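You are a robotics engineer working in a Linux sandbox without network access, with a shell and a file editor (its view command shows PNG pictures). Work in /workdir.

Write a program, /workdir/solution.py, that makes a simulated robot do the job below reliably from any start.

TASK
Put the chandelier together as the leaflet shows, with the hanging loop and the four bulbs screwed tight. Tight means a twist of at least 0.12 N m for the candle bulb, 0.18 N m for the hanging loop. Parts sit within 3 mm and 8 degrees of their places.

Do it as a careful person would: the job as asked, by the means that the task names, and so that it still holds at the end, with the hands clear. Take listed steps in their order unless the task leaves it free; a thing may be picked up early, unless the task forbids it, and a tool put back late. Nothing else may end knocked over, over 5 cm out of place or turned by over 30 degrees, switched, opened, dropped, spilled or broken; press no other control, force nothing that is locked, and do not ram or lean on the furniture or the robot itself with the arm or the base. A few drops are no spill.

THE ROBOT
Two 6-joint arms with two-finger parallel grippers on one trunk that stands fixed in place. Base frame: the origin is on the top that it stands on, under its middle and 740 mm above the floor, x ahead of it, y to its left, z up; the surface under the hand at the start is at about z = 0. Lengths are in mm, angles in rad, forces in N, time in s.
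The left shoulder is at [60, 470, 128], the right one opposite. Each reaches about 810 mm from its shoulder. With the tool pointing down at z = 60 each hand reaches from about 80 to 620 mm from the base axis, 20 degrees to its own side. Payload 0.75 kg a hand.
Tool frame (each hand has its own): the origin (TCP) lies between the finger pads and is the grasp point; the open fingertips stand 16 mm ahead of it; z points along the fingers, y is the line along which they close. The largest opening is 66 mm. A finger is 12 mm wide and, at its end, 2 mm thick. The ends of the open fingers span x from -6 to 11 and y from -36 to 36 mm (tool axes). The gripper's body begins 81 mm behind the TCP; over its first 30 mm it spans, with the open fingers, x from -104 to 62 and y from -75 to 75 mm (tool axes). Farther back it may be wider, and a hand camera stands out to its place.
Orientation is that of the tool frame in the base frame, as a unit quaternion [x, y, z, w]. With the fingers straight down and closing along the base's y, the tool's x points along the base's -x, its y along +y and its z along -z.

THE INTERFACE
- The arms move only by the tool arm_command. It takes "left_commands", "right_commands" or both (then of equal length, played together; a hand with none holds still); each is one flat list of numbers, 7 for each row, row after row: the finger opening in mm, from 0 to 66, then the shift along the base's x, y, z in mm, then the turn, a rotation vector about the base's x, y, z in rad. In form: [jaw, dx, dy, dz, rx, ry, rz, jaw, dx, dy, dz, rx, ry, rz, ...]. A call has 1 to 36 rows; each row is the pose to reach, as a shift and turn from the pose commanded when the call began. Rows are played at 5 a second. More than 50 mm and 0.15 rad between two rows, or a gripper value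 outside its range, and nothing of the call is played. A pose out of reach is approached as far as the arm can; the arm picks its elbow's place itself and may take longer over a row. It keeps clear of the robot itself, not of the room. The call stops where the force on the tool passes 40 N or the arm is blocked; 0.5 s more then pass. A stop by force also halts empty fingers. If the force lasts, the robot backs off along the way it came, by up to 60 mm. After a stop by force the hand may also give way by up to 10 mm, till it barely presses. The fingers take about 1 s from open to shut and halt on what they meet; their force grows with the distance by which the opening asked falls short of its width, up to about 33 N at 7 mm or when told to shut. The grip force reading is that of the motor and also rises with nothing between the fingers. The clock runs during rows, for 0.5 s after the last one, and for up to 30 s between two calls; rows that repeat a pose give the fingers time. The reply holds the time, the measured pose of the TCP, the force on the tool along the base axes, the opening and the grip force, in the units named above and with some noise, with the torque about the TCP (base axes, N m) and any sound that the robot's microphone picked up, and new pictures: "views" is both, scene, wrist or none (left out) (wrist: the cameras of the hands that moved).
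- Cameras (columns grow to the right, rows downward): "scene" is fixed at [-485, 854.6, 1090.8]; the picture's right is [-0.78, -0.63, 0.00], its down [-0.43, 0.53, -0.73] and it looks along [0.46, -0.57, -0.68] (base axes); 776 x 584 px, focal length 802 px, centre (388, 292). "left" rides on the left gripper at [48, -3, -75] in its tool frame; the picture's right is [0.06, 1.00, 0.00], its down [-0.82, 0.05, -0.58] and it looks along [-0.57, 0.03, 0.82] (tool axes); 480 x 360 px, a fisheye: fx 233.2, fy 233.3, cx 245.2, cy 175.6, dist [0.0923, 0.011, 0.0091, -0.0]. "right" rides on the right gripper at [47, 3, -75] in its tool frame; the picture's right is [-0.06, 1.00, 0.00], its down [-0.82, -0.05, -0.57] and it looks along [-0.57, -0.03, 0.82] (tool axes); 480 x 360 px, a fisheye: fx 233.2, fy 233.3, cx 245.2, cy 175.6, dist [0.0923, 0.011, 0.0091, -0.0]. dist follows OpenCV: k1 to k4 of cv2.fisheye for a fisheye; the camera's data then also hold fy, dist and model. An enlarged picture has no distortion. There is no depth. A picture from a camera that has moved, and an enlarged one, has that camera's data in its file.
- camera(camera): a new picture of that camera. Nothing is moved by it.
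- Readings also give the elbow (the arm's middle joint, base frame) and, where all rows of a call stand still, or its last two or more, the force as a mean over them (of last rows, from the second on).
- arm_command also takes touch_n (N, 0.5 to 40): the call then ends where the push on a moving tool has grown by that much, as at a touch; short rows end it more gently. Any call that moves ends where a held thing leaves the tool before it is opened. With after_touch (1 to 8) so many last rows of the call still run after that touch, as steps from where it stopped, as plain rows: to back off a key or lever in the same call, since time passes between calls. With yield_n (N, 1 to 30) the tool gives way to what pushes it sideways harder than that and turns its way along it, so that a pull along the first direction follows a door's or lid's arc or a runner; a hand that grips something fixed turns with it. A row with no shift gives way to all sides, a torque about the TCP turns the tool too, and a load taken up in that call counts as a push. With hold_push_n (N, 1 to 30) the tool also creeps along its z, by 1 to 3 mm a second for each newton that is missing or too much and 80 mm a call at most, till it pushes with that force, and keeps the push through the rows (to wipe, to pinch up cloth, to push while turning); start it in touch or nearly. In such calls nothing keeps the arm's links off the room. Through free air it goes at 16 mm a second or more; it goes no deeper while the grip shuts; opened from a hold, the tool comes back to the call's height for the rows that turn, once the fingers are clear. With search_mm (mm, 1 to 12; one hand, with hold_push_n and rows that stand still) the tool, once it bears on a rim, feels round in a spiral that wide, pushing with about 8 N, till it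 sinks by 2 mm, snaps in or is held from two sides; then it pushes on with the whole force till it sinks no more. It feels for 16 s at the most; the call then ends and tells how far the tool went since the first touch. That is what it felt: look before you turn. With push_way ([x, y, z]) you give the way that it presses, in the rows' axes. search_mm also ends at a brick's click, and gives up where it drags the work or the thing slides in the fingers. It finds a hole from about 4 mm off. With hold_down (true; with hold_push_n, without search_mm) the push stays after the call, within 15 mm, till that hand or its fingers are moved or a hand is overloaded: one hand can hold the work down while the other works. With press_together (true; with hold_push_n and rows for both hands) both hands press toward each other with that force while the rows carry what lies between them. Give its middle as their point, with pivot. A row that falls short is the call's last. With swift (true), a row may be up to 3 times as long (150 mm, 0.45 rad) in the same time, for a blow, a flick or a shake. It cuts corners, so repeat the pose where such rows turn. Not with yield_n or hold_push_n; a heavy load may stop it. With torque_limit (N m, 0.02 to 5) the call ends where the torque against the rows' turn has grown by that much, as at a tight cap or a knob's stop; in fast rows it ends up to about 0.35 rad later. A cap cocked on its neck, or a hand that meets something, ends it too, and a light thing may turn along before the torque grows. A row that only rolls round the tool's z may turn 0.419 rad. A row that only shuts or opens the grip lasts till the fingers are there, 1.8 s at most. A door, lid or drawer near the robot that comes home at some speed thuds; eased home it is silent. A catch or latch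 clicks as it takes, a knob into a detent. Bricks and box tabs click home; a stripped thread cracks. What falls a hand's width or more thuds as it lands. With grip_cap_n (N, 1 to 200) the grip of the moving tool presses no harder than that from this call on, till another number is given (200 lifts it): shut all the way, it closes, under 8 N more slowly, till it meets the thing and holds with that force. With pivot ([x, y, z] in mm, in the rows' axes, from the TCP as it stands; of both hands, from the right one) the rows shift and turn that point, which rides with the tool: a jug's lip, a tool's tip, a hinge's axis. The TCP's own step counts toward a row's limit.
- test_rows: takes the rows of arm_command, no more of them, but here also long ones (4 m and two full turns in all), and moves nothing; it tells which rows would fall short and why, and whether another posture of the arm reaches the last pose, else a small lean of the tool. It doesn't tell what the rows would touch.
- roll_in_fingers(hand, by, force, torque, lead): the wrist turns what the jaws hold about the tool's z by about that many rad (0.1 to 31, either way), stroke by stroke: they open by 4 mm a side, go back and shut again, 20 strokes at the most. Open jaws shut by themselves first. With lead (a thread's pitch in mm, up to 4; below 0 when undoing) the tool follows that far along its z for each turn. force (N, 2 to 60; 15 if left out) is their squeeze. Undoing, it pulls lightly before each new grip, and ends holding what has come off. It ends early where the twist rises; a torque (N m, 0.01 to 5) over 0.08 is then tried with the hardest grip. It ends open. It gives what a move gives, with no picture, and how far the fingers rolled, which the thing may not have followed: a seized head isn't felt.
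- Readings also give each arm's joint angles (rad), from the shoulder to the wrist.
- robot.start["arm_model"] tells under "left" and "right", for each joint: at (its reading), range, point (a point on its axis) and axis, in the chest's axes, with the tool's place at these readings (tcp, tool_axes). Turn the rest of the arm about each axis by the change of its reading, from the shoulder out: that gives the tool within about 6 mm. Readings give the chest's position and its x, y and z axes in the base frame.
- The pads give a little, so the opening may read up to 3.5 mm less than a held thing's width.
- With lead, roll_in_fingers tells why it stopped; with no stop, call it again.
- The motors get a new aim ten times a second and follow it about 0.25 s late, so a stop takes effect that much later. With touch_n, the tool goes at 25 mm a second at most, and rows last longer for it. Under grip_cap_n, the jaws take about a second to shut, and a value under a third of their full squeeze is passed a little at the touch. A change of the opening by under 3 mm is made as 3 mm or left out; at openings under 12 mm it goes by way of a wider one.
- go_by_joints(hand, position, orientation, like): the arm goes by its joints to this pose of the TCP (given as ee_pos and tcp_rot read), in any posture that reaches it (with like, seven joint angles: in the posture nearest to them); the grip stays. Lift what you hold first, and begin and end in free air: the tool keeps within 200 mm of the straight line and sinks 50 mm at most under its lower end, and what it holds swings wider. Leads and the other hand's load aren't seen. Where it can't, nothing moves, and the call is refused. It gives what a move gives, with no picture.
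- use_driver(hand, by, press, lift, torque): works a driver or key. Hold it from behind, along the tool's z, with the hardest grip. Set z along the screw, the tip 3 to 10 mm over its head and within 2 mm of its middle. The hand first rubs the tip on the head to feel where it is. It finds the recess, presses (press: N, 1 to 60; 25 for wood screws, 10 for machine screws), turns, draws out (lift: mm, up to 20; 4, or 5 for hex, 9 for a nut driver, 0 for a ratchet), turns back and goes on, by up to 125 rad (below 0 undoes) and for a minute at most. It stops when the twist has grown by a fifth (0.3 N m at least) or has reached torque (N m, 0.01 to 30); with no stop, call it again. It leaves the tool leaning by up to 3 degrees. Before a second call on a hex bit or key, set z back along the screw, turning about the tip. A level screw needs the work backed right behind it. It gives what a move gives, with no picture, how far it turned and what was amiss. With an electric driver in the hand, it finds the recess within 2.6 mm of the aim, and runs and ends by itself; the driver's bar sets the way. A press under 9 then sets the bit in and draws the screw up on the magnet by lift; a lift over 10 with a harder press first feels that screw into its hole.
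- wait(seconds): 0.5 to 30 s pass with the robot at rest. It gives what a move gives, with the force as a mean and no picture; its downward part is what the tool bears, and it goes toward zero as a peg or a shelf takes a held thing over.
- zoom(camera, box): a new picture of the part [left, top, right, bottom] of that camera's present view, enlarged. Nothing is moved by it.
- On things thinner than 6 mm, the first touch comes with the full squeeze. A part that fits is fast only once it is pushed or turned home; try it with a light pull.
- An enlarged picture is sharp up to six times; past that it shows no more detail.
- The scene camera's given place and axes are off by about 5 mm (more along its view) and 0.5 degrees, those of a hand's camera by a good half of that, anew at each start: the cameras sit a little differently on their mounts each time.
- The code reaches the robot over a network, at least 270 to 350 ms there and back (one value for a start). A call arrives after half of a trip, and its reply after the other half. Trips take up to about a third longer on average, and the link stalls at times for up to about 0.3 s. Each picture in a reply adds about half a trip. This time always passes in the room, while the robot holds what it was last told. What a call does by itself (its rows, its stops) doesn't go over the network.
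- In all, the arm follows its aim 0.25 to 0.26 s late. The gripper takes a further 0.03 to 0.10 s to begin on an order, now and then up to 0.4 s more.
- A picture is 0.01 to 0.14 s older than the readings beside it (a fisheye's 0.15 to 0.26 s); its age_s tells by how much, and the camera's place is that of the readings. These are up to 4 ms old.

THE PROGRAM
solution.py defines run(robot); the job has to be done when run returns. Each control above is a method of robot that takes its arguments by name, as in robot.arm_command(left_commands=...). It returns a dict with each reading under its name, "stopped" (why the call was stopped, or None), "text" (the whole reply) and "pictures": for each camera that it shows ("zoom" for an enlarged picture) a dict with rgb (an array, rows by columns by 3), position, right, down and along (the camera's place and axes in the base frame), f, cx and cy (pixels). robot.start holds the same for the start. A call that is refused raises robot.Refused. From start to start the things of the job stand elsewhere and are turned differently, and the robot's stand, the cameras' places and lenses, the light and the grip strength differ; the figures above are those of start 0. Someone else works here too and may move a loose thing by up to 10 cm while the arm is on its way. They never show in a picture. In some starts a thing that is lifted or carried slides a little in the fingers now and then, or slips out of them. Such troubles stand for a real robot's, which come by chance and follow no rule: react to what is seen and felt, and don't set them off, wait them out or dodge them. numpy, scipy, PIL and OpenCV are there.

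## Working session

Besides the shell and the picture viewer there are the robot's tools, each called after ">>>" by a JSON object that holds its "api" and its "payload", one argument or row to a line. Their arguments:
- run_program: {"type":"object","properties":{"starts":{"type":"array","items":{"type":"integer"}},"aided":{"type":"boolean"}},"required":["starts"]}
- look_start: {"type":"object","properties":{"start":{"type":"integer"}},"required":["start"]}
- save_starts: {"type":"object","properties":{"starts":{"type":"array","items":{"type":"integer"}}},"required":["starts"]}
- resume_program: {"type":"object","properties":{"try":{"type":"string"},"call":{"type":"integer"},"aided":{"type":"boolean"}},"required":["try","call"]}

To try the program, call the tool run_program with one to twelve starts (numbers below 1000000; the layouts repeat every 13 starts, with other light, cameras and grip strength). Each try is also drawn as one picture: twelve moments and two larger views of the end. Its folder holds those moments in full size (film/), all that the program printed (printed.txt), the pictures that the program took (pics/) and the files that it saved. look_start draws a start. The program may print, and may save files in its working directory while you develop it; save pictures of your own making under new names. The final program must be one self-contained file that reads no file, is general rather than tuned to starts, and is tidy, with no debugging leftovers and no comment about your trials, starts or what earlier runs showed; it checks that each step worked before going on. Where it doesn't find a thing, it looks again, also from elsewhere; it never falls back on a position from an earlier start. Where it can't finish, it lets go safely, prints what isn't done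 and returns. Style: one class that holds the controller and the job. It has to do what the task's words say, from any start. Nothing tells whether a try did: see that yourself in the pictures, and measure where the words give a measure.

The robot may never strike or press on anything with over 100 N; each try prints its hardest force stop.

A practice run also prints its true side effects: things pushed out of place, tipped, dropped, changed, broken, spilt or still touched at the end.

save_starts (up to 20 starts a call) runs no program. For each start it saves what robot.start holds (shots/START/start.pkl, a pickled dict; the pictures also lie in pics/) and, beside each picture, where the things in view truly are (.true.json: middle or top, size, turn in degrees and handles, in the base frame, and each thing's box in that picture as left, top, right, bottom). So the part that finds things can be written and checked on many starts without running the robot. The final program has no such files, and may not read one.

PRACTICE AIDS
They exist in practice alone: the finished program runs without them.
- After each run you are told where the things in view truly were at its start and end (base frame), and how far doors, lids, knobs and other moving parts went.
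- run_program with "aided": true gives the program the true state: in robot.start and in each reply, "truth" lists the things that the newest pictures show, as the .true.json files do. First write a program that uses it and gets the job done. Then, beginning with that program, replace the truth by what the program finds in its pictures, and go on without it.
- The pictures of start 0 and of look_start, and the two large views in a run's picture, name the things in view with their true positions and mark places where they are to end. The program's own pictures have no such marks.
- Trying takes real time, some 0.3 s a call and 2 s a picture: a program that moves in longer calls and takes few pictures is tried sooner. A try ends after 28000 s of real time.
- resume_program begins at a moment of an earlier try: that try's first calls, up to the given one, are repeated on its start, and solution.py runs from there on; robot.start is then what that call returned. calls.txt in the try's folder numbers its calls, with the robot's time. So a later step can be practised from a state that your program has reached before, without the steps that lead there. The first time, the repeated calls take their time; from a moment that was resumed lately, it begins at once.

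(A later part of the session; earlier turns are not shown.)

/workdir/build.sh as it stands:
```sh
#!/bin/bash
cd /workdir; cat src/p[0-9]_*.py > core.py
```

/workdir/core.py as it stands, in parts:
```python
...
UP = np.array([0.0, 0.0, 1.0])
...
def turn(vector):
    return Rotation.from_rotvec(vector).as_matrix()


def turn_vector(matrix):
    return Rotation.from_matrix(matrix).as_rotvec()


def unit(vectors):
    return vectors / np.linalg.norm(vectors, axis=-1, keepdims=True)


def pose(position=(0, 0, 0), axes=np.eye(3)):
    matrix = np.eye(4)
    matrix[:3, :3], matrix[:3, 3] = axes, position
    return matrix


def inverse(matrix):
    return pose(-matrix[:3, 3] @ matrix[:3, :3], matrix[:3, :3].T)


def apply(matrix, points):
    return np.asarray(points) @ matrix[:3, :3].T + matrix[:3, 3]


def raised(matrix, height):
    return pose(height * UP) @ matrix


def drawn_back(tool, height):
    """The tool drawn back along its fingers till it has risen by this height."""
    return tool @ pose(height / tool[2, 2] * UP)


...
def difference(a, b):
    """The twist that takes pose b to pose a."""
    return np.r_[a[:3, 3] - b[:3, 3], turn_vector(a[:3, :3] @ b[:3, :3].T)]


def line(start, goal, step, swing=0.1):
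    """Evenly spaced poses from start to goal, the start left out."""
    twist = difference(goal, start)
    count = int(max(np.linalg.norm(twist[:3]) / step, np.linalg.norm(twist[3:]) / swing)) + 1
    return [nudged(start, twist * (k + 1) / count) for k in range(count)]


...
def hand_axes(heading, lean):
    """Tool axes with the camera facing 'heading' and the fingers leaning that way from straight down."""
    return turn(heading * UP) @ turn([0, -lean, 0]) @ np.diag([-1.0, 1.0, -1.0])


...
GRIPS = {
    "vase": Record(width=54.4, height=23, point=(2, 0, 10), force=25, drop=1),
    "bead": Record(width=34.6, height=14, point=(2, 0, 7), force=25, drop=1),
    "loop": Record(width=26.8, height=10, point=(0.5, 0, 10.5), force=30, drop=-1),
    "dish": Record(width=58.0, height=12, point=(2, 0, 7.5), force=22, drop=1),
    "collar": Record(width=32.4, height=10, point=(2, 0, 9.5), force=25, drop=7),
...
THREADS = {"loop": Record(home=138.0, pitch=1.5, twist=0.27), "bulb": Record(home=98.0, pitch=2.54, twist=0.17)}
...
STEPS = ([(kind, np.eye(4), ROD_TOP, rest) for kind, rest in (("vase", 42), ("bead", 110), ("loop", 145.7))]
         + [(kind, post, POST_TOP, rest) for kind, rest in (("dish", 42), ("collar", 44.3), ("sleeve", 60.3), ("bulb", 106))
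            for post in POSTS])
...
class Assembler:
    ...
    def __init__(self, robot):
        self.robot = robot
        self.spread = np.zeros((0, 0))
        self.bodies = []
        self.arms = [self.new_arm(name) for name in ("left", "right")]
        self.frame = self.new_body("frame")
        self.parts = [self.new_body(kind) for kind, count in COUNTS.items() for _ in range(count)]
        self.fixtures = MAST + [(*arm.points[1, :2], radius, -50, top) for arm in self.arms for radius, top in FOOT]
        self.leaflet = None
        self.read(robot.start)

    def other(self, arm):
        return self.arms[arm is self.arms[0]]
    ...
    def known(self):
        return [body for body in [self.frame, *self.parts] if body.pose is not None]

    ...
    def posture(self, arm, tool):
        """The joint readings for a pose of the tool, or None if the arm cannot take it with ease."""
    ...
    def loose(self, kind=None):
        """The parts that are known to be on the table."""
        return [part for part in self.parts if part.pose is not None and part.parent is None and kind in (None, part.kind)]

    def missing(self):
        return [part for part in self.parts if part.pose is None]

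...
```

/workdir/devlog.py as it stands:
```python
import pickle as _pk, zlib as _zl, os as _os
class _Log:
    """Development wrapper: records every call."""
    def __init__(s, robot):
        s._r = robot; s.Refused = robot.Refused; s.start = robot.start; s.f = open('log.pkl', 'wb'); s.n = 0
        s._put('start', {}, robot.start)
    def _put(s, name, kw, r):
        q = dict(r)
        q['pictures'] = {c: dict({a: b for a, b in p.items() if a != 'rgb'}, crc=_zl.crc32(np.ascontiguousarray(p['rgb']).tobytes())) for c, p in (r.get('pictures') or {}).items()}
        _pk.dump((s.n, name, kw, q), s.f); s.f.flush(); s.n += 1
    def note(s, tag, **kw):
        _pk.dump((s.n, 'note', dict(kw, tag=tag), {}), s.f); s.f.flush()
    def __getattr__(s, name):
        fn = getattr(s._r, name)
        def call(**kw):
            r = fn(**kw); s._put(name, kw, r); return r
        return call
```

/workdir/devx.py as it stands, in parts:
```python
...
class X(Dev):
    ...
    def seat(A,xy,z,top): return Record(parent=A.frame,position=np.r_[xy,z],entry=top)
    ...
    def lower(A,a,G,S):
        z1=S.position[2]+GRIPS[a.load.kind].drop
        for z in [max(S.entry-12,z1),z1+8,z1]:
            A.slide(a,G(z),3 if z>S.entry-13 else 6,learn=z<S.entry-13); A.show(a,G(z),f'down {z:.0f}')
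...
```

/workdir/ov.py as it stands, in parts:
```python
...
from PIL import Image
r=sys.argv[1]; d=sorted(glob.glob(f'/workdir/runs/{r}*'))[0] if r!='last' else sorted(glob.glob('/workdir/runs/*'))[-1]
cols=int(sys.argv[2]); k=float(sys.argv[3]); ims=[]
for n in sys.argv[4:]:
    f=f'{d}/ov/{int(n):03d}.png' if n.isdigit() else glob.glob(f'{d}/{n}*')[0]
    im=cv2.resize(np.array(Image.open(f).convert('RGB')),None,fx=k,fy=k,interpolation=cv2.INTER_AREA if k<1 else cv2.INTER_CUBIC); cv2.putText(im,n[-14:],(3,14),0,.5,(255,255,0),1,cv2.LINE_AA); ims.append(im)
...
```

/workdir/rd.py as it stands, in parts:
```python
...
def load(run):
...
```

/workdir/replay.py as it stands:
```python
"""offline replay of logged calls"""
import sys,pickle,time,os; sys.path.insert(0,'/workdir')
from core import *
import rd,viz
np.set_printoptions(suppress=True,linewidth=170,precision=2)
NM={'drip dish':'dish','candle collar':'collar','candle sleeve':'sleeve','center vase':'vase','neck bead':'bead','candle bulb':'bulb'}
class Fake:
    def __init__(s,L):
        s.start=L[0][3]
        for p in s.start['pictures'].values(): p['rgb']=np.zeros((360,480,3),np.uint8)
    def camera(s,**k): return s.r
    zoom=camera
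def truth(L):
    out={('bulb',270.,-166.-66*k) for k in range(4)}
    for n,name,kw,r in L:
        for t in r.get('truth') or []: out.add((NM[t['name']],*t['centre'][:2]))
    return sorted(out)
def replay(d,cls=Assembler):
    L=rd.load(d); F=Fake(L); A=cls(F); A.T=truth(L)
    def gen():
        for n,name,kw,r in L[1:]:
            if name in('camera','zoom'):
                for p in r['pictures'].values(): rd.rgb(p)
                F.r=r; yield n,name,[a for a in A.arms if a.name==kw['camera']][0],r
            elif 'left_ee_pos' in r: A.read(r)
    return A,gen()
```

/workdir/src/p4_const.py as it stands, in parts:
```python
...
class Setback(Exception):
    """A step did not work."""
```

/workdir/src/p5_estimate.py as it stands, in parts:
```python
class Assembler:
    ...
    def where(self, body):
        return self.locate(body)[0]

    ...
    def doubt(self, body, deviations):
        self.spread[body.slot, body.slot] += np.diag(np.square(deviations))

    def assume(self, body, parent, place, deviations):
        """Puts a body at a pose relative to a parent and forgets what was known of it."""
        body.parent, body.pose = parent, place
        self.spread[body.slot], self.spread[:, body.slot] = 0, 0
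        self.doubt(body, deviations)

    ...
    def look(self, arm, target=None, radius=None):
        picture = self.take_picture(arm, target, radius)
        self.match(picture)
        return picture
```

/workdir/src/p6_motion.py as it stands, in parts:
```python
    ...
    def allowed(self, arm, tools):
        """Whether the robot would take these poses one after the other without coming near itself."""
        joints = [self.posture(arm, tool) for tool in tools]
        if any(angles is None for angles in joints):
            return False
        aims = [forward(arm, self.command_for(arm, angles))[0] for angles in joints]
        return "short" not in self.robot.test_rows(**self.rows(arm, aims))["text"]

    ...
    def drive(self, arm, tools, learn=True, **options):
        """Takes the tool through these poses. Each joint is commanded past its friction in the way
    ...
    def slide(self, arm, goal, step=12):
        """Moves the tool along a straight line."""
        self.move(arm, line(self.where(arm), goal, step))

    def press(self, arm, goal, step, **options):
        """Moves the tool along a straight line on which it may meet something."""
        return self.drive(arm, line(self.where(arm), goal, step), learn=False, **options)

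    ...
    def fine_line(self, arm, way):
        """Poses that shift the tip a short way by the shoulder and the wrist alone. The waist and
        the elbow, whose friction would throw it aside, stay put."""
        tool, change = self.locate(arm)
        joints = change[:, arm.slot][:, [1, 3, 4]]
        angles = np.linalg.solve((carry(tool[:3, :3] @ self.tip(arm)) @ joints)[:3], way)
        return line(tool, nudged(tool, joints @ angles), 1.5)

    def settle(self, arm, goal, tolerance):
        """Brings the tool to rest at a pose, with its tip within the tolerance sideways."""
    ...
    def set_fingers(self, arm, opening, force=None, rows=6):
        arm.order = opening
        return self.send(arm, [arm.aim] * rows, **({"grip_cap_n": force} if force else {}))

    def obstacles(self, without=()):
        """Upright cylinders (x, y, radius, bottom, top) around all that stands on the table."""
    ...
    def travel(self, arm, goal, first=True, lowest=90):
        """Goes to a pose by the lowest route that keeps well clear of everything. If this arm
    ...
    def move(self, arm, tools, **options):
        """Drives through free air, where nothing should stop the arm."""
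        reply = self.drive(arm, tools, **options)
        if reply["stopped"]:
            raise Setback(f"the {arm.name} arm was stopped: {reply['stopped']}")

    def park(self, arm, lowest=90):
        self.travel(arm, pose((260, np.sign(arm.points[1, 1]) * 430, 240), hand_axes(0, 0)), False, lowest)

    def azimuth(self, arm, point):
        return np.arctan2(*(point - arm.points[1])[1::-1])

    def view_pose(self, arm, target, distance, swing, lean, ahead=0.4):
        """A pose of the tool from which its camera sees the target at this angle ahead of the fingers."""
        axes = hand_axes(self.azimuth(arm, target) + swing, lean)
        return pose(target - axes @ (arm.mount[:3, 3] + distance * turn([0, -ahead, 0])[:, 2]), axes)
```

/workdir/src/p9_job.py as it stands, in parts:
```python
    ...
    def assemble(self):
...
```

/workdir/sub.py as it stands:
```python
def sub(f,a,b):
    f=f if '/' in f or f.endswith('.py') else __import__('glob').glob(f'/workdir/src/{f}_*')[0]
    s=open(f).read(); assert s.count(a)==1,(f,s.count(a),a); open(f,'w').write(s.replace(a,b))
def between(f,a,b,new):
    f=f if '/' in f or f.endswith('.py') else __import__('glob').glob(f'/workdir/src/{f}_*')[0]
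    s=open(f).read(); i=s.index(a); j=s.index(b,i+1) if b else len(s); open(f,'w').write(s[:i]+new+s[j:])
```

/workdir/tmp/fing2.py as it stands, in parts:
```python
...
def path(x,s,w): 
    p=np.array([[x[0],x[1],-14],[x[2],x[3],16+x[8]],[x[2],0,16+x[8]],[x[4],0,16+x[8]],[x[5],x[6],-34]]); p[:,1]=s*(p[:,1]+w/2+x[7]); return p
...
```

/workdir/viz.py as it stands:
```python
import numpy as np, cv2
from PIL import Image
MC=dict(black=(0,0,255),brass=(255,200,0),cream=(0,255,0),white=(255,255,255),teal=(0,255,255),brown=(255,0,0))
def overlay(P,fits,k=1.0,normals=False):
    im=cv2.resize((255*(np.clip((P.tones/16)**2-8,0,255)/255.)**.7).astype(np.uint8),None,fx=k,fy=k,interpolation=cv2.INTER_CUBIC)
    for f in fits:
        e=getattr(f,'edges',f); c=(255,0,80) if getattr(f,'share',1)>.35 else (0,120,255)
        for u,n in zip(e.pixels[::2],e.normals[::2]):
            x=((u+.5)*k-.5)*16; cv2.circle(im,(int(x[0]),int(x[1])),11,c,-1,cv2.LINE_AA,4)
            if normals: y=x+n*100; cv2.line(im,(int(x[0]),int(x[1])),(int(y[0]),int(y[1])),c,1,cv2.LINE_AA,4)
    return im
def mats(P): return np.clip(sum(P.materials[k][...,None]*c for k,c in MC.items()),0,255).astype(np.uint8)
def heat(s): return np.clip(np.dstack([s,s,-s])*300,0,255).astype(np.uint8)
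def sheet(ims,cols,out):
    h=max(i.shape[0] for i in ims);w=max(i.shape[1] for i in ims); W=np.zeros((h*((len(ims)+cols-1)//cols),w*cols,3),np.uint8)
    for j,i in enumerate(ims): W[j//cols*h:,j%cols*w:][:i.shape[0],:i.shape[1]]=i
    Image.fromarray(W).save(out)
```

Create /workdir/src/p8_handle.py:
```python
    # ------------------------------------------------------------ Planning

    def over(self, seat, height):
        """The point at this height on a seat's axis."""
        return apply(self.where(seat.parent) @ seat.place, height * UP)

    def around(self, point, without=()):
        """The obstacles other than those that stand at this point."""
        cylinders = self.obstacles(without)
        return cylinders[np.linalg.norm(cylinders[:, :2] - point[:2], axis=1) > 8]

    def grip_pose(self, kind, position, heading, lean):
        """The tool's pose when it grips a part of this kind that stands at this position."""
        axes, grip = hand_axes(heading, lean), GRIPS[kind]
        return pose(position + grip.height * UP - axes @ grip.point, axes)

    def crowding(self, arm, tool, opening, cylinders, margin=0):
        """How poor a pose is, by its nearness to things and to the limits of the arm."""
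        stretch = self.stretch(arm, tool)
        swing = abs(np.angle(-complex(*tool[:2, 0]) / complex(*stretch[:2])))
        if np.linalg.norm(stretch) > REACH - 2 or swing > 2.75:
            return np.inf
        gaps = self.gaps(tool, opening, cylinders) - margin
        return (np.inf if gaps.min() < 0 else np.exp(-gaps / 7).sum() + 0.02 * swing ** 2
                + np.exp((np.linalg.norm(stretch) - REACH) / 15) + np.exp((150 - np.linalg.norm(stretch[:2])) / 25))

    def stances(self, arm, kind, position, lean, rise, opening, cylinders, headings=HEADINGS, slant=False):
        """The ways to grip a part at this position and 'rise' higher up, as (cost, heading), best first."""
        found = []
        for heading in headings:
            tool = self.grip_pose(kind, position, heading, lean)
            cost = self.crowding(arm, drawn_back(tool, rise) if slant else raised(tool, rise), opening, cylinders)
            found.append((cost + self.crowding(arm, tool, opening, cylinders) if cost < np.inf else cost, heading))
        return sorted(entry for entry in found if entry[0] < np.inf)

    def grips(self, arm, part, lean):
        """The ways to pick a part up. The fingers have to pass on either side of the loop's ring."""
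        place, headings, grip = self.where(part), HEADINGS, GRIPS[part.kind]
        if part.kind == "loop":
            headings = np.arctan2(place[1, 0], place[0, 0]) + np.linspace(-0.5, 0.5, 9) + np.c_[[0, np.pi]]
        return self.stances(arm, part.kind, place[:3, 3], lean, self.hover(part.kind), min(grip.width + 16, OPEN),
                            self.obstacles([part]), np.ravel(headings), lean < 0)

    def approach(self, plan, height):
        """The tool's pose at this height above its grip on the part. A hand that leans backward,
        to keep off the arm's own foot, comes in along its fingers."""
        tool = self.grip_pose(plan.part.kind, self.where(plan.part)[:3, 3], plan.heading, plan.lean)
        return drawn_back(tool, height) if plan.lean < 0 else raised(tool, height)

    def hover(self, kind):
        """How far above its grip the hand waits for a look at a part."""
        return max(apply(piece.place, piece.rims)[:, 2].max() for piece in PIECES[kind]) - GRIPS[kind].height + 35

    def deliveries(self, arm, seat, lean):
        """The ways to bring a part down onto a seat."""
        grip = GRIPS[seat.kind]
        position = self.over(seat, seat.rest + grip.drop)
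        return self.stances(arm, seat.kind, position, lean, seat.entry + 20 - seat.rest - grip.drop,
                            min(grip.width + 8, OPEN), self.around(position, [arm]))

    def plan(self, parts, seat):
        """The best way to take one of these parts to a seat, or None."""
        plans = []
        for arm in self.arms:
            for lean in LEANS:
                for delivery, _ in self.deliveries(arm, seat, lean)[:1]:
                    plans += [Record(cost=cost + delivery + (1.5 if lean > 0 else 4) * lean ** 2, arm=arm, part=part,
                                     lean=lean, heading=heading)
                              for part in parts for cost, heading in self.grips(arm, part, lean)[:5]]
        for plan in sorted(plans, key=lambda entry: entry.cost)[:40]:
            inward = pose(-3 * unit((self.where(plan.part)[:3, 3] - plan.arm.points[1]) * [1, 1, 0]))
            heights = np.linspace(self.hover(plan.part.kind), -3, 8)
            if self.allowed(plan.arm, [inward @ self.approach(plan, height) for height in heights]):
                return plan
        return None

    def free_spots(self, part):
        """Seats on the bare table, the roomiest and nearest first."""
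        spots = np.mgrid[20:400:20, -400:401:20, 0:1].reshape(3, -1).T.astype(float)
        feet = np.min([np.linalg.norm((spots - arm.points[1])[:, :2], axis=1) for arm in self.arms], axis=0)
        room = np.minimum(self.room(spots, self.obstacles([part])), feet - 150)
        order = np.argsort(0.03 * np.linalg.norm(spots - self.where(part)[:3, 3], axis=1) - np.minimum(room, 70))
        return [Record(kind=part.kind, parent=None, place=pose(spots[k]), entry=15.0, rest=0.0)
                for k in order if room[k] > 40]

    def watch(self, arm, target):
        """Takes a hand to where its camera sees from the side what the other hand does at this
        point. Tells whether there is such a place."""
        limbs, here, options = self.limbs(self.other(arm)), self.where(arm), []
        cylinders = np.vstack([self.obstacles(self.arms), limbs + [0, 0, 0, -200, 200]])
        screens = np.vstack([self.around(target, self.arms), limbs])
        for distance, swing, lean in SIDE_VIEWS:
            tool = self.view_pose(arm, target, distance, swing, lean, 1.1 - lean)
            cost = self.crowding(arm, tool, OPEN, cylinders, 25)
            if cost < np.inf:
                sight = target + np.linspace(60 / distance, 1, 24)[:, None] * ((tool @ arm.mount)[:3, 3] - target)
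                options.append((cost + np.exp((15 - self.room(sight, screens).min()) / 10) + distance / 300
                                + np.linalg.norm((tool - here)[:3, 3]) / 1500, tool))
        for _, tool in sorted(options, key=lambda entry: entry[0])[:12]:
            if self.allowed(arm, [tool]):
                arm.order = OPEN
                self.travel(arm, tool, False)
                return True
        return False

    # ------------------------------------------------------------ Handling

    def pick(self, plan):
        """Picks a part up from the table."""
        arm, part, grip = plan.arm, plan.part, GRIPS[plan.part.kind]
        rise = self.hover(part.kind)
        arm.order = OPEN
        self.travel(arm, self.approach(plan, rise))
        self.doubt(part, [3, 3, 0, 0, 0, 0.1 * (part.kind == "loop")])
        self.look(arm)
        self.look_at(part, arm)
        arm.order = min(grip.width + 16, OPEN)
        self.settle(arm, self.approach(plan, rise - 12), 2)
        self.slide(arm, self.approach(plan, 6), 8)
        self.settle(arm, self.approach(plan, 0), 1.5)
        self.doubt(part, [1, 1, 0, 0, 0, 0])
        self.look_at(part, arm)
        self.settle(arm, self.approach(plan, 0), 0.8)
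        self.set_fingers(arm, 0, grip.force, 8)
        self.take_hold(arm, part)
        tool = raised(self.where(arm), 4)
        self.move(arm, [tool, *line(tool, drawn_back(tool, rise - 12) if plan.lean < 0 else raised(tool, 20), 6)])
        self.look_at(part, arm)

    def look_at(self, part, arm):
        """A close look at a part, which has to be there. If it is not, it counts as missing."""
        place = self.where(part)[:3, 3]
        self.look(arm, place + GRIPS[part.kind].height * UP, 75)
        if part.seen < 0.35:
            if part.parent is None:
                part.pose, part.last = None, place
            raise Setback(f"the {part.kind} is not where it was expected")

    def holds(self, arm, kind):
        """Whether the fingers have shut on something as wide as a part of this kind."""
        return arm.order == 0 and -6 < arm.opening - GRIPS[kind].width < 2

    def take_hold(self, arm, part):
        """The fingers have centred the part between them."""
        if not self.holds(arm, part.kind):
            raise Setback(f"the fingers did not shut on the {part.kind}")
        held = inverse(self.where(arm)) @ self.where(part)
        axis, centre = held[:3, 2], apply(held, GRIPS[part.kind].height * UP)
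        axes = turn(np.cross(axis, unit(axis * [1, 0, 1]))) @ held[:3, :3]
        held = pose(centre * [1, 0, 1] - GRIPS[part.kind].height * axes[:, 2], axes)
        self.assume(part, arm, held, [1.5, 0.3, 1.5, 0.01, 0.04, 0.03 * (part.kind == "loop")])
        arm.load = part

    def carry_pose(self, arm, position, heading):
        """The tool's pose that holds its load upright at this position."""
        axis = arm.load.pose[:3, 2]
        axes = hand_axes(heading, np.arctan2(-axis[0], -axis[2]))
        axes = turn(np.cross(axes @ axis, UP)) @ axes
        return pose(position - axes @ arm.load.pose[:3, 3], axes)

    def look_closely(self, arms, target, bodies):
        """Looks at a point with each of these hands. Tells whether each body was seen by one of them."""
        seen = []
        for arm in arms:
            self.look(arm, target, 65)
            seen.append([body.seen for body in bodies])
        return np.max(seen, axis=0).min() > 0.35

    def enter(self, arm, seat, goal, eyes):
        """Brings the load onto the top of its rod or post. goal(height) is the tool's pose for it."""
        part, depth = arm.load, min(seat.entry - seat.rest + 1, 8)
        for attempt in range(5):
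            self.doubt(part, [2, 0.1, 2, 0.005, 0.08, 0.03 * (part.kind == "loop")])
            self.doubt(self.frame, [1, 1, 0, 0, 0, 0.01])
            if not self.look_closely(eyes, self.over(seat, seat.entry + 15), [part, self.frame]):
                raise Setback(f"the {part.kind} or its seat is not where it was expected")
            self.settle(arm, goal(seat.entry + 6), 1.0)
            self.look_closely(eyes, self.over(seat, seat.entry + 10), [part])
            aside = pose(turn(2.1 * attempt * UP)[0] * (attempt > 1))
            self.settle(arm, aside @ goal(seat.entry + 6), 0.45)
            way = apply(aside, self.over(seat, seat.entry - depth)) - self.where(part)[:3, 3]
            self.drive(arm, self.fine_line(arm, way), learn=False)
            self.doubt(part, [1, 0.1, 1.5, 0.005, 0.06, 0])
            self.doubt(self.frame, [0.7, 0.7, 0, 0, 0, 0.007])
            seen = self.look_closely(eyes, self.over(seat, seat.entry + 5), [part])
            x, y, z = apply(inverse(self.frame.pose @ seat.place), self.where(part)[:3, 3])
            if seen and np.hypot(x, y) < 2.5 and z < seat.entry - 2.5:
                return
            self.press(arm, raised(self.where(arm), 20), 5)
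        raise Setback(f"the {part.kind} does not go onto its seat")

    def put(self, arm, seat):
        """Sets the load down on a seat and makes sure that it sits there."""
        part, grip, axis = arm.load, GRIPS[seat.kind], arm.load.pose[:3, 2]
        ways = self.deliveries(arm, seat, np.arctan2(-axis[0], -axis[2]))
        if not ways:
            raise Setback(f"the {part.kind} cannot be brought to its seat as it is held")

        def goal(height):
            return self.carry_pose(arm, self.over(seat, height), ways[0][1])

        eyes = [arm]
        self.travel(arm, goal(seat.entry + 20))
        if seat.parent is not None:
            eyes += [self.other(arm)] * self.watch(self.other(arm), self.over(seat, seat.entry + 10))
            self.enter(arm, seat, goal, eyes)
        for _ in range(3):
            self.press(arm, goal(seat.rest + grip.drop), 5, touch_n=18)
            if self.where(part)[2, 3] < self.over(seat, seat.rest + max(grip.drop, 0) + 2)[2]:
                break
        self.let_go(arm, seat)
        self.slide(arm, raised(self.where(arm), max(seat.entry - seat.rest, self.hover(part.kind) - 20) + 20), 10)
        seen = self.look_closely(eyes, self.over(seat, seat.rest + 25), [part])
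        if not seen or np.linalg.norm(self.where(part)[:3, 3] - self.over(seat, seat.rest)) > 3 + 5 * (seat.parent is None):
            raise Setback(f"the {part.kind} does not sit as it should")

    def let_go(self, arm, seat):
        part, held = arm.load, inverse(self.where(seat.parent)) @ self.where(arm.load)
        self.set_fingers(arm, min(GRIPS[part.kind].width + 8, OPEN))
        place = pose(apply(seat.place, seat.rest * UP), turn(np.arctan2(held[1, 0], held[0, 0]) * UP))
        self.assume(part, seat.parent, place, [1, 1, 2, 0.02, 0.02, 0.05 * (part.kind == "loop")])
        self.doubt(self.frame, [1, 1, 0, 0, 0, 0.01])
        arm.load, seat.part = None, part

    # ------------------------------------------------------------ Screwing

    def steady_frame(self, arm):
        """Grips a post, clear of where the other hand turns above the rod."""
        options = []
        for post in POSTS:
            foot = (self.frame.pose @ post)[:3, 3]
            for lean in (0.4, -0.2, -0.4):
                for cost, heading in self.stances(arm, "post", foot, lean, 50, 44, self.around(foot)):
                    balls = apply(inverse(self.frame.pose) @ self.grip_pose("post", foot, heading, lean), HAND_BALLS[:, :3])
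                    gaps = np.hypot(np.maximum(np.hypot(*balls.T[:2]) - 110, 0), np.maximum(235 - balls[:, 2], 0))
                    options.append((cost + np.exp((25 + HAND_BALLS[:, 3] - gaps) / 10).sum(), post, heading, lean))
        if not options:
            raise Setback("no post of the frame can be held")
        _, post, heading, lean = min(options, key=lambda entry: entry[0])

        def goal(height):
            return raised(self.grip_pose("post", (self.frame.pose @ post)[:3, 3], heading, lean), height)

        arm.order = 44
        self.travel(arm, goal(55))
        if not self.look_closely([arm], goal(0)[:3, 3], [self.frame]):
            raise Setback("the frame is not where it was expected")
        self.settle(arm, goal(45), 2)
        self.slide(arm, goal(0), 8)
        self.settle(arm, goal(0), 0.8)
        self.set_fingers(arm, 0, GRIPS["post"].force, 8)
        if not self.holds(arm, "post"):
            raise Setback("the fingers did not shut on the post")

    def withdraw(self, arm, opening):
        """Opens the fingers and lifts them clear of what they stood around."""
        self.set_fingers(arm, opening)
        self.slide(arm, raised(self.where(arm), 65), 10)

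    def stroke_start(self, arm, seat, shift):
        """The heading at which half a turn begins. The fingers have to stand on either side of the loop's ring."""
        start = self.azimuth(arm, self.over(seat, 0)) + np.pi / 2
        if seat.kind == "loop":
            ring = self.where(seat.part)[:2, 0]
            shift = np.clip(np.angle(complex(*ring) ** 2 / np.exp(2j * start)) / 2, -1.1, 1.1)
        return start + shift

    def screwing_arm(self, seat):
        """The arm that can best turn the part on this seat, and by how much its strokes are shifted."""
        options, position = [], self.over(seat, seat.rest)
        for arm in self.arms:
            for shift in (0, -0.5, 0.5, -1, 1):
                headings = self.stroke_start(arm, seat, shift) - np.linspace(0, np.pi, 7)
                tools = [self.grip_pose(seat.kind, position, heading, 0) for heading in headings]
                options.append((sum(self.crowding(arm, tool, SCREW_OPENING, self.around(position)) for tool in tools),
                                arm, shift, tools))
        for cost, arm, shift, tools in sorted(options, key=lambda entry: entry[0]):
            if cost < np.inf and self.allowed(arm, tools):
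                return arm, shift
        raise Setback(f"no arm can turn the {seat.kind}")

    def screw(self, seat):
        """Screws the part on a seat down by half turns, till it has twice resisted the full twist."""
        part, grip, thread = seat.part, GRIPS[seat.kind], THREADS[seat.kind]
        arm, shift = self.screwing_arm(seat)
        other, heading, stops = self.other(arm), self.stroke_start(arm, seat, shift), 0

        def goal(facing, rise=0.0):
            return self.grip_pose(seat.kind, self.over(seat, part.pose[2, 3] + rise), facing, 0)

        if seat.kind == "loop":
            self.steady_frame(other)
        elif np.linalg.norm(self.limbs(other)[:, :2] - self.over(seat, 0)[:2], axis=1).min() < 180:
            self.park(other)
        arm.order, home = SCREW_OPENING, self.over(seat, 0)
        self.travel(arm, goal(heading, self.hover(seat.kind)))
        self.look_closely([arm], self.over(seat, seat.rest + 20), [part])
        self.settle(arm, goal(heading, self.hover(seat.kind) - 12), 2)
        self.slide(arm, goal(heading), 8)
        for _ in range(round(2 * (seat.rest - thread.home) / thread.pitch) + 14):
            self.doubt(self.frame, [0.7, 0.7, 0, 0, 0, 0.01])
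            if not self.look_closely([arm], self.over(seat, part.pose[2, 3] + 20), [part]):
                raise Setback(f"the {part.kind} is no longer on its seat")
            self.settle(arm, goal(heading), 0.8)
            self.set_fingers(arm, 0, grip.force, 8)
            if not self.holds(arm, seat.kind):
                raise Setback(f"the fingers did not shut on the {part.kind}")
            before, back = self.where(arm), home - self.over(seat, 0)
            back *= min(1, 2 / max(np.linalg.norm(back), 1e-6))
            reply = self.drive(arm, [pose(share * back) @ goal(heading - share * np.pi, -1 - share * thread.pitch / 2)
                                     for share in np.linspace(0, 1, 30)[1:]], learn=False, torque_limit=thread.twist)
            turned_by = np.angle(complex(*before[:2, 0]) / complex(*self.where(arm)[:2, 0]) / 1j) + np.pi / 2
            self.set_fingers(arm, SCREW_OPENING)
            part.pose = raised(part.pose, -thread.pitch * turned_by / (2 * np.pi)) @ pose(axes=turn(-turned_by * UP))
            self.doubt(part, [0.2, 0.2, 0.4, 0.01, 0.01, 0.1 * (seat.kind == "loop")])
            resisted = "torque" in (reply["stopped"] or "")
            stops = (stops * (turned_by < 0.6) + 1) * resisted
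            if stops >= 2 and part.pose[2, 3] < thread.home + 1.5:
                break
            start = self.stroke_start(arm, seat, shift)
            self.move(arm, [goal(facing) for facing in np.linspace(heading - turned_by, start, 24)[1:]])
            heading = start
        else:
            raise Setback(f"the {part.kind} does not become tight")
        self.withdraw(arm, SCREW_OPENING)
        if seat.kind == "loop":
            self.withdraw(other, 44)
```

```text
Existing file was successfully overwritten at /workdir/src/p8_handle.py
```

```bash
cd /workdir && cat > tmp/e.py <<'EOF'
import sys; sys.path.insert(0,'/workdir')
from sub import *
sub('p5','''        self.leaflet = None
''','''        self.leaflet = None
        self.seats = [Record(kind=kind, parent=self.frame, place=place, entry=entry, rest=rest, part=None, done=False)
                      for kind, place, entry, rest in STEPS]
''')
EOF
python tmp/e.py; ./build.sh; grep -rh "stopped in" runs/*/printed.txt | cut -c1-150 | sed 's/row [0-9]*/row N/' | sort | uniq -c
cat > tmp/plan0.py <<'EOF'
import sys,pickle,time; sys.path.insert(0,'/workdir')
from core import *
np.set_printoptions(suppress=True,linewidth=170,precision=2)
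class O(Assembler):
    def allowed(s,a,tools): return all(s.posture(a,t) is not None for t in tools)
    def travel(s,a,g,*k): a.joints=s.posture(a,g); s.g=g
for st in sys.argv[1:]:
    A=O.__new__(O); A.__dict__.update(pickle.load(open(f'/workdir/tmp/st{st}.pkl','rb')))
    A.seats=[Record(kind=kind, parent=A.frame, place=place, entry=entry, rest=rest, part=None, done=False) for kind, place, entry, rest in STEPS]
    out=[]; t=time.time()
    for S in A.seats:
        if not A.loose(S.kind): out.append(S.kind+' none'); continue
        p=A.plan(A.loose(S.kind),S)
        if p is None: out.append(S.kind+' NOPLAN'); b=A.loose(S.kind)[0]
        else:
            b=p.part; a=p.arm; h=A.deliveries(a,S,p.lean)[0][1]; A.travel(a,A.grip_pose(S.kind,A.over(S,S.entry+20),h,p.lean)); w=A.watch(A.other(a),A.over(S,S.entry+10))
            out.append(f"{S.kind[:2]} {a.name[0]} {p.lean} c{p.cost:.1f} w{np.linalg.norm((A.g@A.other(a).mount)[:3,3]-A.over(S,S.entry+10)) if w else -1:.0f}")
        b.parent=A.frame; b.pose=raised(S.place,S.rest); S.part=b
        if S.kind in THREADS:
            try: a,sh=A.screwing_arm(S); out[-1]+=f' scr {a.name[0]}{sh}'
            except Setback as e: out[-1]+=' NOSCREW'
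    print(st,round(time.time()-t),'|'.join(out))
EOF
(python tmp/ev2.py 0 2 6 | cut -c1-250) & python tmp/plan0.py 1 3 4 7; wait
```

```text
      1   STOPPED stopped in row N (left hand): the held thing left the tool; the commanded pose is now the measured one
      2   STOPPED stopped in row N (right hand): the force on the tool passed its limit at 40 N (the readings are from after the stop); the commanded pose is 
      1   STOPPED stopped in row N (right hand): the held thing left the tool; the commanded pose is now the measured one
      1   STOPPED stopped in row N (right hand): the torque grew by the amount asked; the commanded pose is now the measured one
      1 core.Setback: the right arm was stopped on its way: stopped in row N (right hand): the force on the tool passed its limit at 40 N (the readings are fr
1 13 va r 0.3 c0.4 w250|be r 0.3 c0.7 w250|lo r 0.3 c0.4 w250 scr l0|di l 0.0 c0.3 w320|di l 0.15 c0.3 w320|di l 0.3 c1.3 w250|di l 0.3 c0.9 w250|co l 0.0 c0.4 w320|co l 0.0 c0.4 w320|co l 0.3 c0.8 w250|co l 0.3 c1.1 w250|sl r 0.5 c1.7 w250|sl r 0.5 c0.9 w250|sl r -0.2 c0.6 w320|sl r 0.4 c0.8 w250|bu r 0.6 c1.3 w250 scr l0|bu r 0.5 c0.8 w250 scr l0|bu r 0.0 c0.1 w320 scr r0|bu r 0.15 c0.0 w320 scr r0
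3 14 va r 0.3 c0.4 w250|be r 0.3 c0.4 w250|lo r -0.35 c1.0 w250 scr l0|di l 0.0 c0.3 w320|di l 0.15 c0.4 w320|di l 0.3 c0.9 w250|di l 0.4 c1.7 w250|co l 0.0 c0.3 w320|co l 0.15 c0.3 w320|co l 0.3 c0.8 w250|co l 0.4 c0.9 w250|sl l 0.5 c0.9 w250|sl r 0.5 c0.8 w250|sl r -0.2 c0.6 w320|sl r 0.0 c0.9 w320|bu r 0.6 c1.3 w250 scr l0|bu r 0.5 c0.7 w250 scr l0|bu r 0.0 c0.1 w320 scr r0|bu r 0.15 c0.0 w320 scr r0
4 13 va r 0.3 c0.5 w250|be r 0.3 c0.4 w250|lo r -0.2 c0.9 w250 scr l0|di l 0.0 c0.3 w320|di l 0.15 c0.3 w320|di l 0.3 c0.9 w250|di l 0.3 c1.3 w250|co l 0.0 c0.3 w320|co l 0.15 c0.6 w320|co l 0.15 c0.7 w320|co l 0.4 c2.0 w250|sl r 0.5 c1.6 w250|sl r 0.5 c0.9 w250|sl r -0.2 c1.3 w320|sl r 0.0 c1.8 w320|bu r 0.6 c1.3 w250 scr l0|bu r 0.5 c0.7 w250 scr l0|bu r 0.0 c0.1 w320 scr r0|bu r 0.15 c0.0 w320 scr r0
7 13 va r 0.3 c0.5 w250|be r 0.3 c0.4 w250|lo r -0.35 c1.1 w250 scr l0|di l 0.0 c0.3 w320|di l 0.15 c0.3 w320|di l 0.3 c1.1 w250|di l 0.4 c1.3 w250|co l 0.0 c0.3 w320|co l 0.15 c0.3 w320|co l 0.3 c1.6 w250|co l 0.4 c1.7 w250|sl l 0.3 c0.8 w250|sl r 0.5 c1.0 w250|sl r 0.0 c0.1 w320|sl r 0.3 c0.8 w250|bu r 0.6 c1.3 w250 scr l0|bu r 0.5 c0.8 w250 scr l0|bu r 0.0 c0.1 w320 scr r0|bu r 0.15 c0.0 w320 scr r0
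0 [0.57, 0.9, 0.43, 0.9, 0.47, 0.9, 0.34, 0.9, 0.44, 0.9, 0.5, 0.8] leaflet 0.65 [324.  10.] 8 t 4.5 1.0 17.6
    [('bu', 5), ('bu', 5), ('bu', 1), ('bu', 2), ('va', 2), ('di', 2), ('di', 3), ('di', 3), ('di', 1), ('be', 5), ('co', 4), ('co', 3), ('co', 2), ('co', 2), ('sl', 4), ('sl', 6), ('sl', 3), ('sl', 1)]
    loop (array([  50., -330.]), 80)
2 [0.6, 0.9, 0.44, 0.9, 0.45, 0.9, 0.39, 0.7, 0.42, 0.8, 0.43, 0.8] leaflet 0.63 [350. -78.] 8 t 5.0 0.9 16.8
    [('bu', 2), ('bu', 2), ('bu', 2), ('bu', 2), ('va', 2), ('di', 2), ('di', 4), ('di', 2), ('di', 0), ('be', 2), ('co', 3), ('co', 3), ('co', 1), ('co', None), ('sl', 4), ('sl', 1), ('sl', 2), ('sl', 2)]
    loop (array([ -18., -224.]), 110)
6 [0.49, 0.9, 0.41, 0.9, 0.48, 0.9, 0.42, 0.8, 0.45, 0.9, 0.47, 0.8] leaflet 0.63 [344. 150.] -2 t 6.3 0.9 14.2
    [('bu', 6), ('bu', 4), ('bu', 4), ('bu', 2), ('va', 3), ('di', 1), ('di', 4), ('di', 1), ('di', 5), ('be', 6), ('co', 1), ('co', 2), ('co', 3), ('co', 3), ('sl', 4), ('sl', 2), ('sl', 2), ('sl', 4)]
    loop (array([ 128., -354.]), 100)
```

```bash
cd /workdir && df -h . | tail -1 && nproc && cat > devfull.py <<'EOF'
"""dev wrapper for whole runs: compact log, overlays, snapshots for resume"""
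import os; os.environ.setdefault('OMP_NUM_THREADS','1'); os.environ.setdefault('OPENBLAS_NUM_THREADS','1')
import sys,time,pickle,traceback; sys.path.insert(0,'/workdir')
from core import *
import viz
cv2.setNumThreads(1)
exec(open('/workdir/devlog.py').read())
np.set_printoptions(suppress=True,linewidth=200,precision=1)
NM={'drip dish':'dish','candle collar':'collar','candle sleeve':'sleeve','center vase':'vase','neck bead':'bead','candle bulb':'bulb'}
class Full(Assembler):
    base=0
    def __init__(s,robot):
        s.np=0; s.init(robot); super().__init__(s.log)
    def init(s,robot):
        s.log=s.robot=_Log(robot); os.makedirs('ov',exist_ok=True); os.makedirs('st',exist_ok=True); s.f=open('dev.txt','w',buffering=1); s.truth=None; s.last=robot.start
    def p(s,*a): print(f'[{s.base+s.log.n-1}]',*a,file=s.f)
    def read(s,r):
        s.last=r
        if r.get('stopped'): s.p('  STOPPED',r['stopped'][:110])
        for l in r['text'].split('\n'):
            if 'sound' in l.lower() or 'heard' in l.lower(): s.p('  SOUND',l[:100])
        return super().read(r)
    def match(s,P,*a,**k):
        fits=super().match(P,*a,**k); s.np+=1
        viz.Image.fromarray(viz.overlay(P,fits)).save(f'ov/{s.np:03d}.jpg',quality=88)
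        s.p(f'    pic {s.np}',P.arm.name[0],' '.join(f'{b.kind}:{b.seen:.2f}' for b in s.known() if b.in_view>0))
        return fits
    def take_picture(s,*a,**k):
        P=super().take_picture(*a,**k); return P
    def fr(s): return f'frame {s.frame.pose[:2,3]} {np.degrees(turn_vector(s.frame.pose[:3,:3])[2]):.1f}'
    def held(s,a):
        b=a.load; return f'held {apply(b.pose,GRIPS[b.kind].height*UP)} lean {np.arctan2(-b.pose[0,2],-b.pose[2,2]):.2f} w {a.opening} f {s.last[a.name+"_grasp_force"]}'
    def survey(s):
        super().survey(); s.p('SURVEY',s.fr(),'leaflet',None if s.leaflet is None else s.leaflet[:2,3],[(b.kind,None if b.pose is None else b.pose[:2,3].round().tolist()) for b in s.parts],'t',s.last['clock'])
    def save(s,name):
        pickle.dump(dict({k:v for k,v in s.__dict__.items() if k not in('robot','log','f','last')},base=s.base+s.log.n-1),open(f'st/{name}.pkl','wb'))
    def complete(s,seat):
        k=[i for i,x in enumerate(s.seats) if x is seat][0]
        if seat.done: return
        s.save(k); s.p('STEP',k,seat.kind,'t',s.last.get('clock'),'cpu',round(time.process_time())); super().complete(seat)
    def pick(s,p):
        s.p(' pick',p.part.kind,p.arm.name,s.where(p.part)[:2,3],'lean',p.lean,'hd',round(np.degrees(p.heading)),'cost',round(p.cost,2)); super().pick(p); s.p(' picked',s.held(p.arm))
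    def settle(s,a,goal,tol):
        n=s.log.n; super().settle(a,goal,tol); t=s.where(a); s.p('   settle',tol,'n',s.log.n-n,'err',apply(t,s.tip(a))-apply(goal,s.tip(a)),f'{np.linalg.norm(difference(t,goal)[3:]):.3f}')
    def watch(s,a,t):
        r=super().watch(a,t); s.p('  watch',r,a.name,s.where(a.camera)[:3,3]-t); return r
    def enter(s,a,seat,goal,eyes):
        s.seat=seat; super().enter(a,seat,goal,eyes); s.p('  entered')
    def look_closely(s,arms,t,bodies):
        r=super().look_closely(arms,t,bodies); b=bodies[0]; txt=''
        if b.kind!='frame':
            P=inverse(s.frame.pose)@s.where(b); q=min((P[:3,3]-x.place[:3,3] for x in s.seats),key=np.linalg.norm); txt=f'{b.kind} at {q} tilt {np.degrees(P[:2,2])} '+(s.held(b.parent) if b.parent is not None and b.parent.kind=='hand' else '')
        s.p('   look',r,txt,s.fr(),'F',s.last[arms[0].name+'_contact_force']); return r
    def let_go(s,a,seat,*k):
        s.p('  let go at',s.where(a.load)[:3,3]-s.over(seat,seat.rest),'F',s.last[a.name+'_contact_force']); super().let_go(a,seat,*k)
    def screw(s,seat):
        s.save('screw%d'%[i for i,x in enumerate(s.seats) if x is seat][0]); s.p(' SCREW'); super().screw(seat)
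    def drive(s,a,tools,*k,**o):
        r=super().drive(a,tools,*k,**o)
        if 'torque_limit' in o: s.p('  stroke',a.name,'q6',a.joints[5].round(2),'M',r[a.name+'_moment'],'F',r[a.name+'_contact_force'],'w',a.opening)
        return r
    def recover(s,*a):
        s.p('SETBACK',sys.exc_info()[1]); s.save(f'setback{s.base+s.log.n-1}'); super().recover(*a)
    def search(s,*a,**k):
        s.p(' search',[b.kind for b in s.missing()]); super().search(*a,**k); s.p(' searched, missing',[b.kind for b in s.missing()])
    def park(s,a,*k): s.p('  park',a.name); super().park(a,*k)
def restore(robot,path,cls=Full):
    A=cls.__new__(cls); A.__dict__.update(pickle.load(open(path,'rb'))); A.init(robot); A.survey=lambda: None; return A
def go(A):
    try: A.assemble()
    except Exception: traceback.print_exc(file=A.f); print(traceback.format_exc()[-600:])
    A.p('END t',A.last.get('clock'),'cpu',round(time.process_time()),'pics',A.np)
EOF
cat > solution.py <<'EOF'
import sys; sys.path.insert(0,'/workdir')
from devfull import *
def run(robot): go(Full(robot))
EOF
sed -i "s#f'{d}/ov/{int(n):03d}.png' if n.isdigit()#glob.glob(f'{d}/ov/{int(n):03d}.*g')[0] if n.isdigit()#; s#d=sorted(glob.glob(f'/workdir/runs/{r}\*'))\[0\]#d=sorted(glob.glob(f'/workdir/runs/{r}*'),key=len)[0]#" ov.py; cat ov.py | head -8
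```

```text
/dev/vda        252G  3.4G   78G   5% /
2
import sys,glob; sys.path.insert(0,'/workdir')
import viz,numpy as np,cv2
from PIL import Image
r=sys.argv[1]; d=sorted(glob.glob(f'/workdir/runs/{r}*'),key=len)[0] if r!='last' else sorted(glob.glob('/workdir/runs/*'))[-1]
cols=int(sys.argv[2]); k=float(sys.argv[3]); ims=[]
for n in sys.argv[4:]:
    f=glob.glob(f'{d}/ov/{int(n):03d}.*g')[0] if n.isdigit() else glob.glob(f'{d}/{n}*')[0]
    im=cv2.resize(np.array(Image.open(f).convert('RGB')),None,fx=k,fy=k,interpolation=cv2.INTER_AREA if k<1 else cv2.INTER_CUBIC); cv2.putText(im,n[-14:],(3,14),0,.5,(255,255,0),1,cv2.LINE_AA); ims.append(im)
```

>>> {"api": "run_program", "payload": {
  "starts": [1,4,7],
  "aided": true
}}

```text
start 1: the program ran to its end; ended at 523 s after 248 calls; force stops 0; side effects: none; picture: runs/027_start1/film.png
truly, at the start (base frame, mm): drip dish middle [42.0, 186.0, 9.0], turned -96.0 degrees; candle collar middle [231.0, 196.0, 8.0], turned -91.0 degrees; candle sleeve middle [144.0, -113.0, 25.0], turned -72.0 degrees; drip dish middle [47.0, 288.0, 9.0], turned -87.0 degrees; candle collar middle [258.0, 275.0, 8.0], turned -93.0 degrees; candle sleeve middle [220.0, -194.0, 25.0], turned -55.0 degrees; drip dish middle [171.0, 212.0, 9.0], turned -88.0 degrees; candle collar middle [279.0, 348.0, 8.0], turned -101.0 degrees; candle sleeve middle [168.0, -262.0, 25.0], turned -64.0 degrees; drip dish middle [174.0, 316.0, 9.0], turned -82.0 degrees; candle collar middle [220.0, 409.0, 8.0], turned -79.0 degrees; candle sleeve middle [156.0, -346.0, 25.0], turned -64.0 degrees; center vase middle [44.0, -185.0, 34.0], turned -112.0 degrees; neck bead middle [103.0, -287.0, 14.0], turned -111.0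 degrees; candle bulb middle [270.0, -166.0, 50.0], turned -90.0 degrees; candle bulb middle [270.0, -232.0, 50.0], turned -90.0 degrees
truly, at the end (base frame, mm): drip dish middle [42.0, 186.0, 9.0], turned -96.0 degrees; candle collar middle [231.0, 196.0, 8.0], turned -91.0 degrees; candle sleeve middle [144.0, -113.0, 25.0], turned -72.0 degrees; drip dish middle [47.0, 288.0, 9.0], turned -87.0 degrees; candle collar middle [258.0, 275.0, 8.0], turned -93.0 degrees; candle sleeve middle [220.0, -194.0, 25.0], turned -55.0 degrees; drip dish middle [171.0, 212.0, 9.0], turned -88.0 degrees; candle collar middle [279.0, 348.0, 8.0], turned -101.0 degrees; candle sleeve middle [168.0, -262.0, 25.0], turned -64.0 degrees; drip dish middle [174.0, 316.0, 9.0], turned -82.0 degrees; candle collar middle [220.0, 409.0, 8.0], turned -79.0 degrees; candle sleeve middle [156.0, -346.0, 25.0], turned -64.0 degrees; center vase middle [184.0, 30.0, 76.0], turned -84.0 degrees; neck bead middle [185.0, 30.0, 124.0], turned -12.0 degrees; candle bulb middle [270.0, -166.0, 50.0], turned -90.0 degrees; candle bulb middle [270.0, -232.0, 50.0], turned -90.0 degrees
Setback: the right arm cannot reach [180.  30. 246.].
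Setback: the right arm cannot reach [180.  30. 246.].
Setback: the right arm cannot reach [180.  30. 246.].
Setback: the right arm cannot reach [180.  30. 246.].
Setback: the right arm cannot reach [180.  30. 246.].
Setback: the right arm cannot reach [180.  30. 246.].
Giving up: the loop could not be fitted.
Not done: loop, dish, dish, dish, dish, collar, collar, collar, collar, sleeve, sleeve, sleeve, sleeve, bulb, bulb, bulb, bulb.

start 4: the program ran to its end; ended at 512 s after 252 calls; force stops 0; side effects: none; picture: runs/027_start4/film.png
truly, at the start (base frame, mm): drip dish middle [56.0, 216.0, 9.0], turned -76.0 degrees; candle collar middle [274.0, 168.0, 8.0], turned -90.0 degrees; candle sleeve middle [79.0, -137.0, 25.0], turned -122.0 degrees; drip dish middle [81.0, 316.0, 9.0], turned -65.0 degrees; candle collar middle [270.0, 289.0, 8.0], turned -90.0 degrees; candle sleeve middle [260.0, -111.0, 25.0], turned -62.0 degrees; drip dish middle [183.0, 201.0, 9.0], turned -81.0 degrees; candle collar middle [285.0, 349.0, 8.0], turned -96.0 degrees; drip dish middle [203.0, 311.0, 9.0], turned -80.0 degrees; candle collar middle [312.0, 454.0, 8.0], turned -63.0 degrees; candle sleeve middle [178.0, -400.0, 25.0], turned -60.0 degrees; center vase middle [8.0, -121.0, 34.0], turned -119.0 degrees; neck bead middle [8.0, -273.0, 14.0], turned -72.0 degrees; candle bulb middle [270.0, -166.0, 50.0], turned -90.0 degrees; candle bulb middle [270.0, -232.0, 50.0], turned -90.0 degrees; candle bulb middle [270.0, -298.0, 50.0], turned -90.0 degrees
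truly, at the end (base frame, mm): drip dish middle [56.0, 216.0, 9.0], turned -76.0 degrees; candle collar middle [274.0, 168.0, 8.0], turned -90.0 degrees; candle sleeve middle [79.0, -137.0, 25.0], turned -122.0 degrees; drip dish middle [81.0, 316.0, 9.0], turned -65.0 degrees; candle collar middle [270.0, 289.0, 8.0], turned -90.0 degrees; candle sleeve middle [260.0, -111.0, 25.0], turned -62.0 degrees; drip dish middle [183.0, 201.0, 9.0], turned -81.0 degrees; candle collar middle [285.0, 349.0, 8.0], turned -96.0 degrees; candle sleeve middle [73.0, -278.0, 25.0], turned -69.0 degrees; drip dish middle [203.0, 311.0, 9.0], turned -80.0 degrees; candle collar middle [312.0, 454.0, 8.0], turned -63.0 degrees; candle sleeve middle [178.0, -400.0, 25.0], turned -60.0 degrees; center vase middle [185.0, 31.0, 76.0], turned -68.0 degrees; neck bead middle [185.0, 31.0, 124.0], turned 17.0 degrees; candle bulb middle [270.0, -166.0, 50.0], turned -90.0 degrees; candle bulb middle [270.0, -232.0, 50.0], turned -90.0 degrees
Setback: the right arm cannot reach [186.  28. 246.].
Setback: the right arm cannot reach [186.  28. 246.].
Setback: the right arm cannot reach [186.  28. 246.].
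Setback: the right arm cannot reach [186.  28. 246.].
Setback: the right arm cannot reach [186.  28. 246.].
Setback: the frame is not where it was expected.
Giving up: the loop could not be fitted.
Not done: loop, dish, dish, dish, dish, collar, collar, collar, collar, sleeve, sleeve, sleeve, sleeve, bulb, bulb, bulb, bulb.

start 7: the program ran to its end; ended at 550 s after 258 calls; force stops 0; side effects: none; picture: runs/027_start7/film.png
truly, at the start (base frame, mm): drip dish middle [19.0, 218.0, 9.0], turned -80.0 degrees; candle collar middle [306.0, 172.0, 8.0], turned -81.0 degrees; candle sleeve middle [124.0, -172.0, 25.0], turned -76.0 degrees; drip dish middle [14.0, 326.0, 9.0], turned -69.0 degrees; candle collar middle [243.0, 278.0, 8.0], turned -60.0 degrees; candle sleeve middle [187.0, -106.0, 25.0], turned -102.0 degrees; drip dish middle [137.0, 228.0, 9.0], turned -84.0 degrees; candle collar middle [314.0, 349.0, 8.0], turned -116.0 degrees; candle sleeve middle [105.0, -242.0, 25.0], turned -89.0 degrees; drip dish middle [166.0, 347.0, 9.0], turned -89.0 degrees; candle collar middle [190.0, 432.0, 8.0], turned -128.0 degrees; candle sleeve middle [189.0, -355.0, 25.0], turned -118.0 degrees; center vase middle [60.0, -166.0, 34.0], turned -86.0 degrees; neck bead middle [11.0, -246.0, 14.0], turned -59.0 degrees; candle bulb middle [270.0, -166.0, 50.0], turned -90.0 degrees; candle bulb middle [270.0, -232.0, 50.0], turned -90.0 degrees
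truly, at the end (base frame, mm): drip dish middle [19.0, 218.0, 9.0], turned -80.0 degrees; candle collar middle [306.0, 172.0, 8.0], turned -81.0 degrees; candle sleeve middle [124.0, -172.0, 25.0], turned -76.0 degrees; drip dish middle [14.0, 326.0, 9.0], turned -69.0 degrees; candle collar middle [243.0, 278.0, 8.0], turned -60.0 degrees; candle sleeve middle [187.0, -106.0, 25.0], turned -102.0 degrees; drip dish middle [137.0, 228.0, 9.0], turned -84.0 degrees; candle collar middle [314.0, 349.0, 8.0], turned -116.0 degrees; candle sleeve middle [105.0, -242.0, 25.0], turned -89.0 degrees; drip dish middle [166.0, 347.0, 9.0], turned -89.0 degrees; candle collar middle [190.0, 432.0, 8.0], turned -128.0 degrees; candle sleeve middle [189.0, -355.0, 25.0], turned -118.0 degrees; center vase middle [185.0, 31.0, 76.0], turned -94.0 degrees; neck bead middle [185.0, 30.0, 124.0], turned 8.0 degrees; candle bulb middle [270.0, -166.0, 50.0], turned -90.0 degrees; candle bulb middle [270.0, -232.0, 50.0], turned -90.0 degrees
Setback: the vase is not where it was expected.
Setback: the right arm cannot reach [186.  29. 246.].
Setback: the right arm cannot reach [186.  29. 246.].
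Setback: the right arm cannot reach [186.  29. 246.].
Setback: the right arm cannot reach [186.  29. 246.].
Setback: the right arm cannot reach [186.  29. 246.].
Setback: the right arm cannot reach [186.  29. 246.].
Giving up: the loop could not be fitted.
Not done: loop, dish, dish, dish, dish, collar, collar, collar, collar, sleeve, sleeve, sleeve, sleeve, bulb, bulb, bulb, bulb.
```

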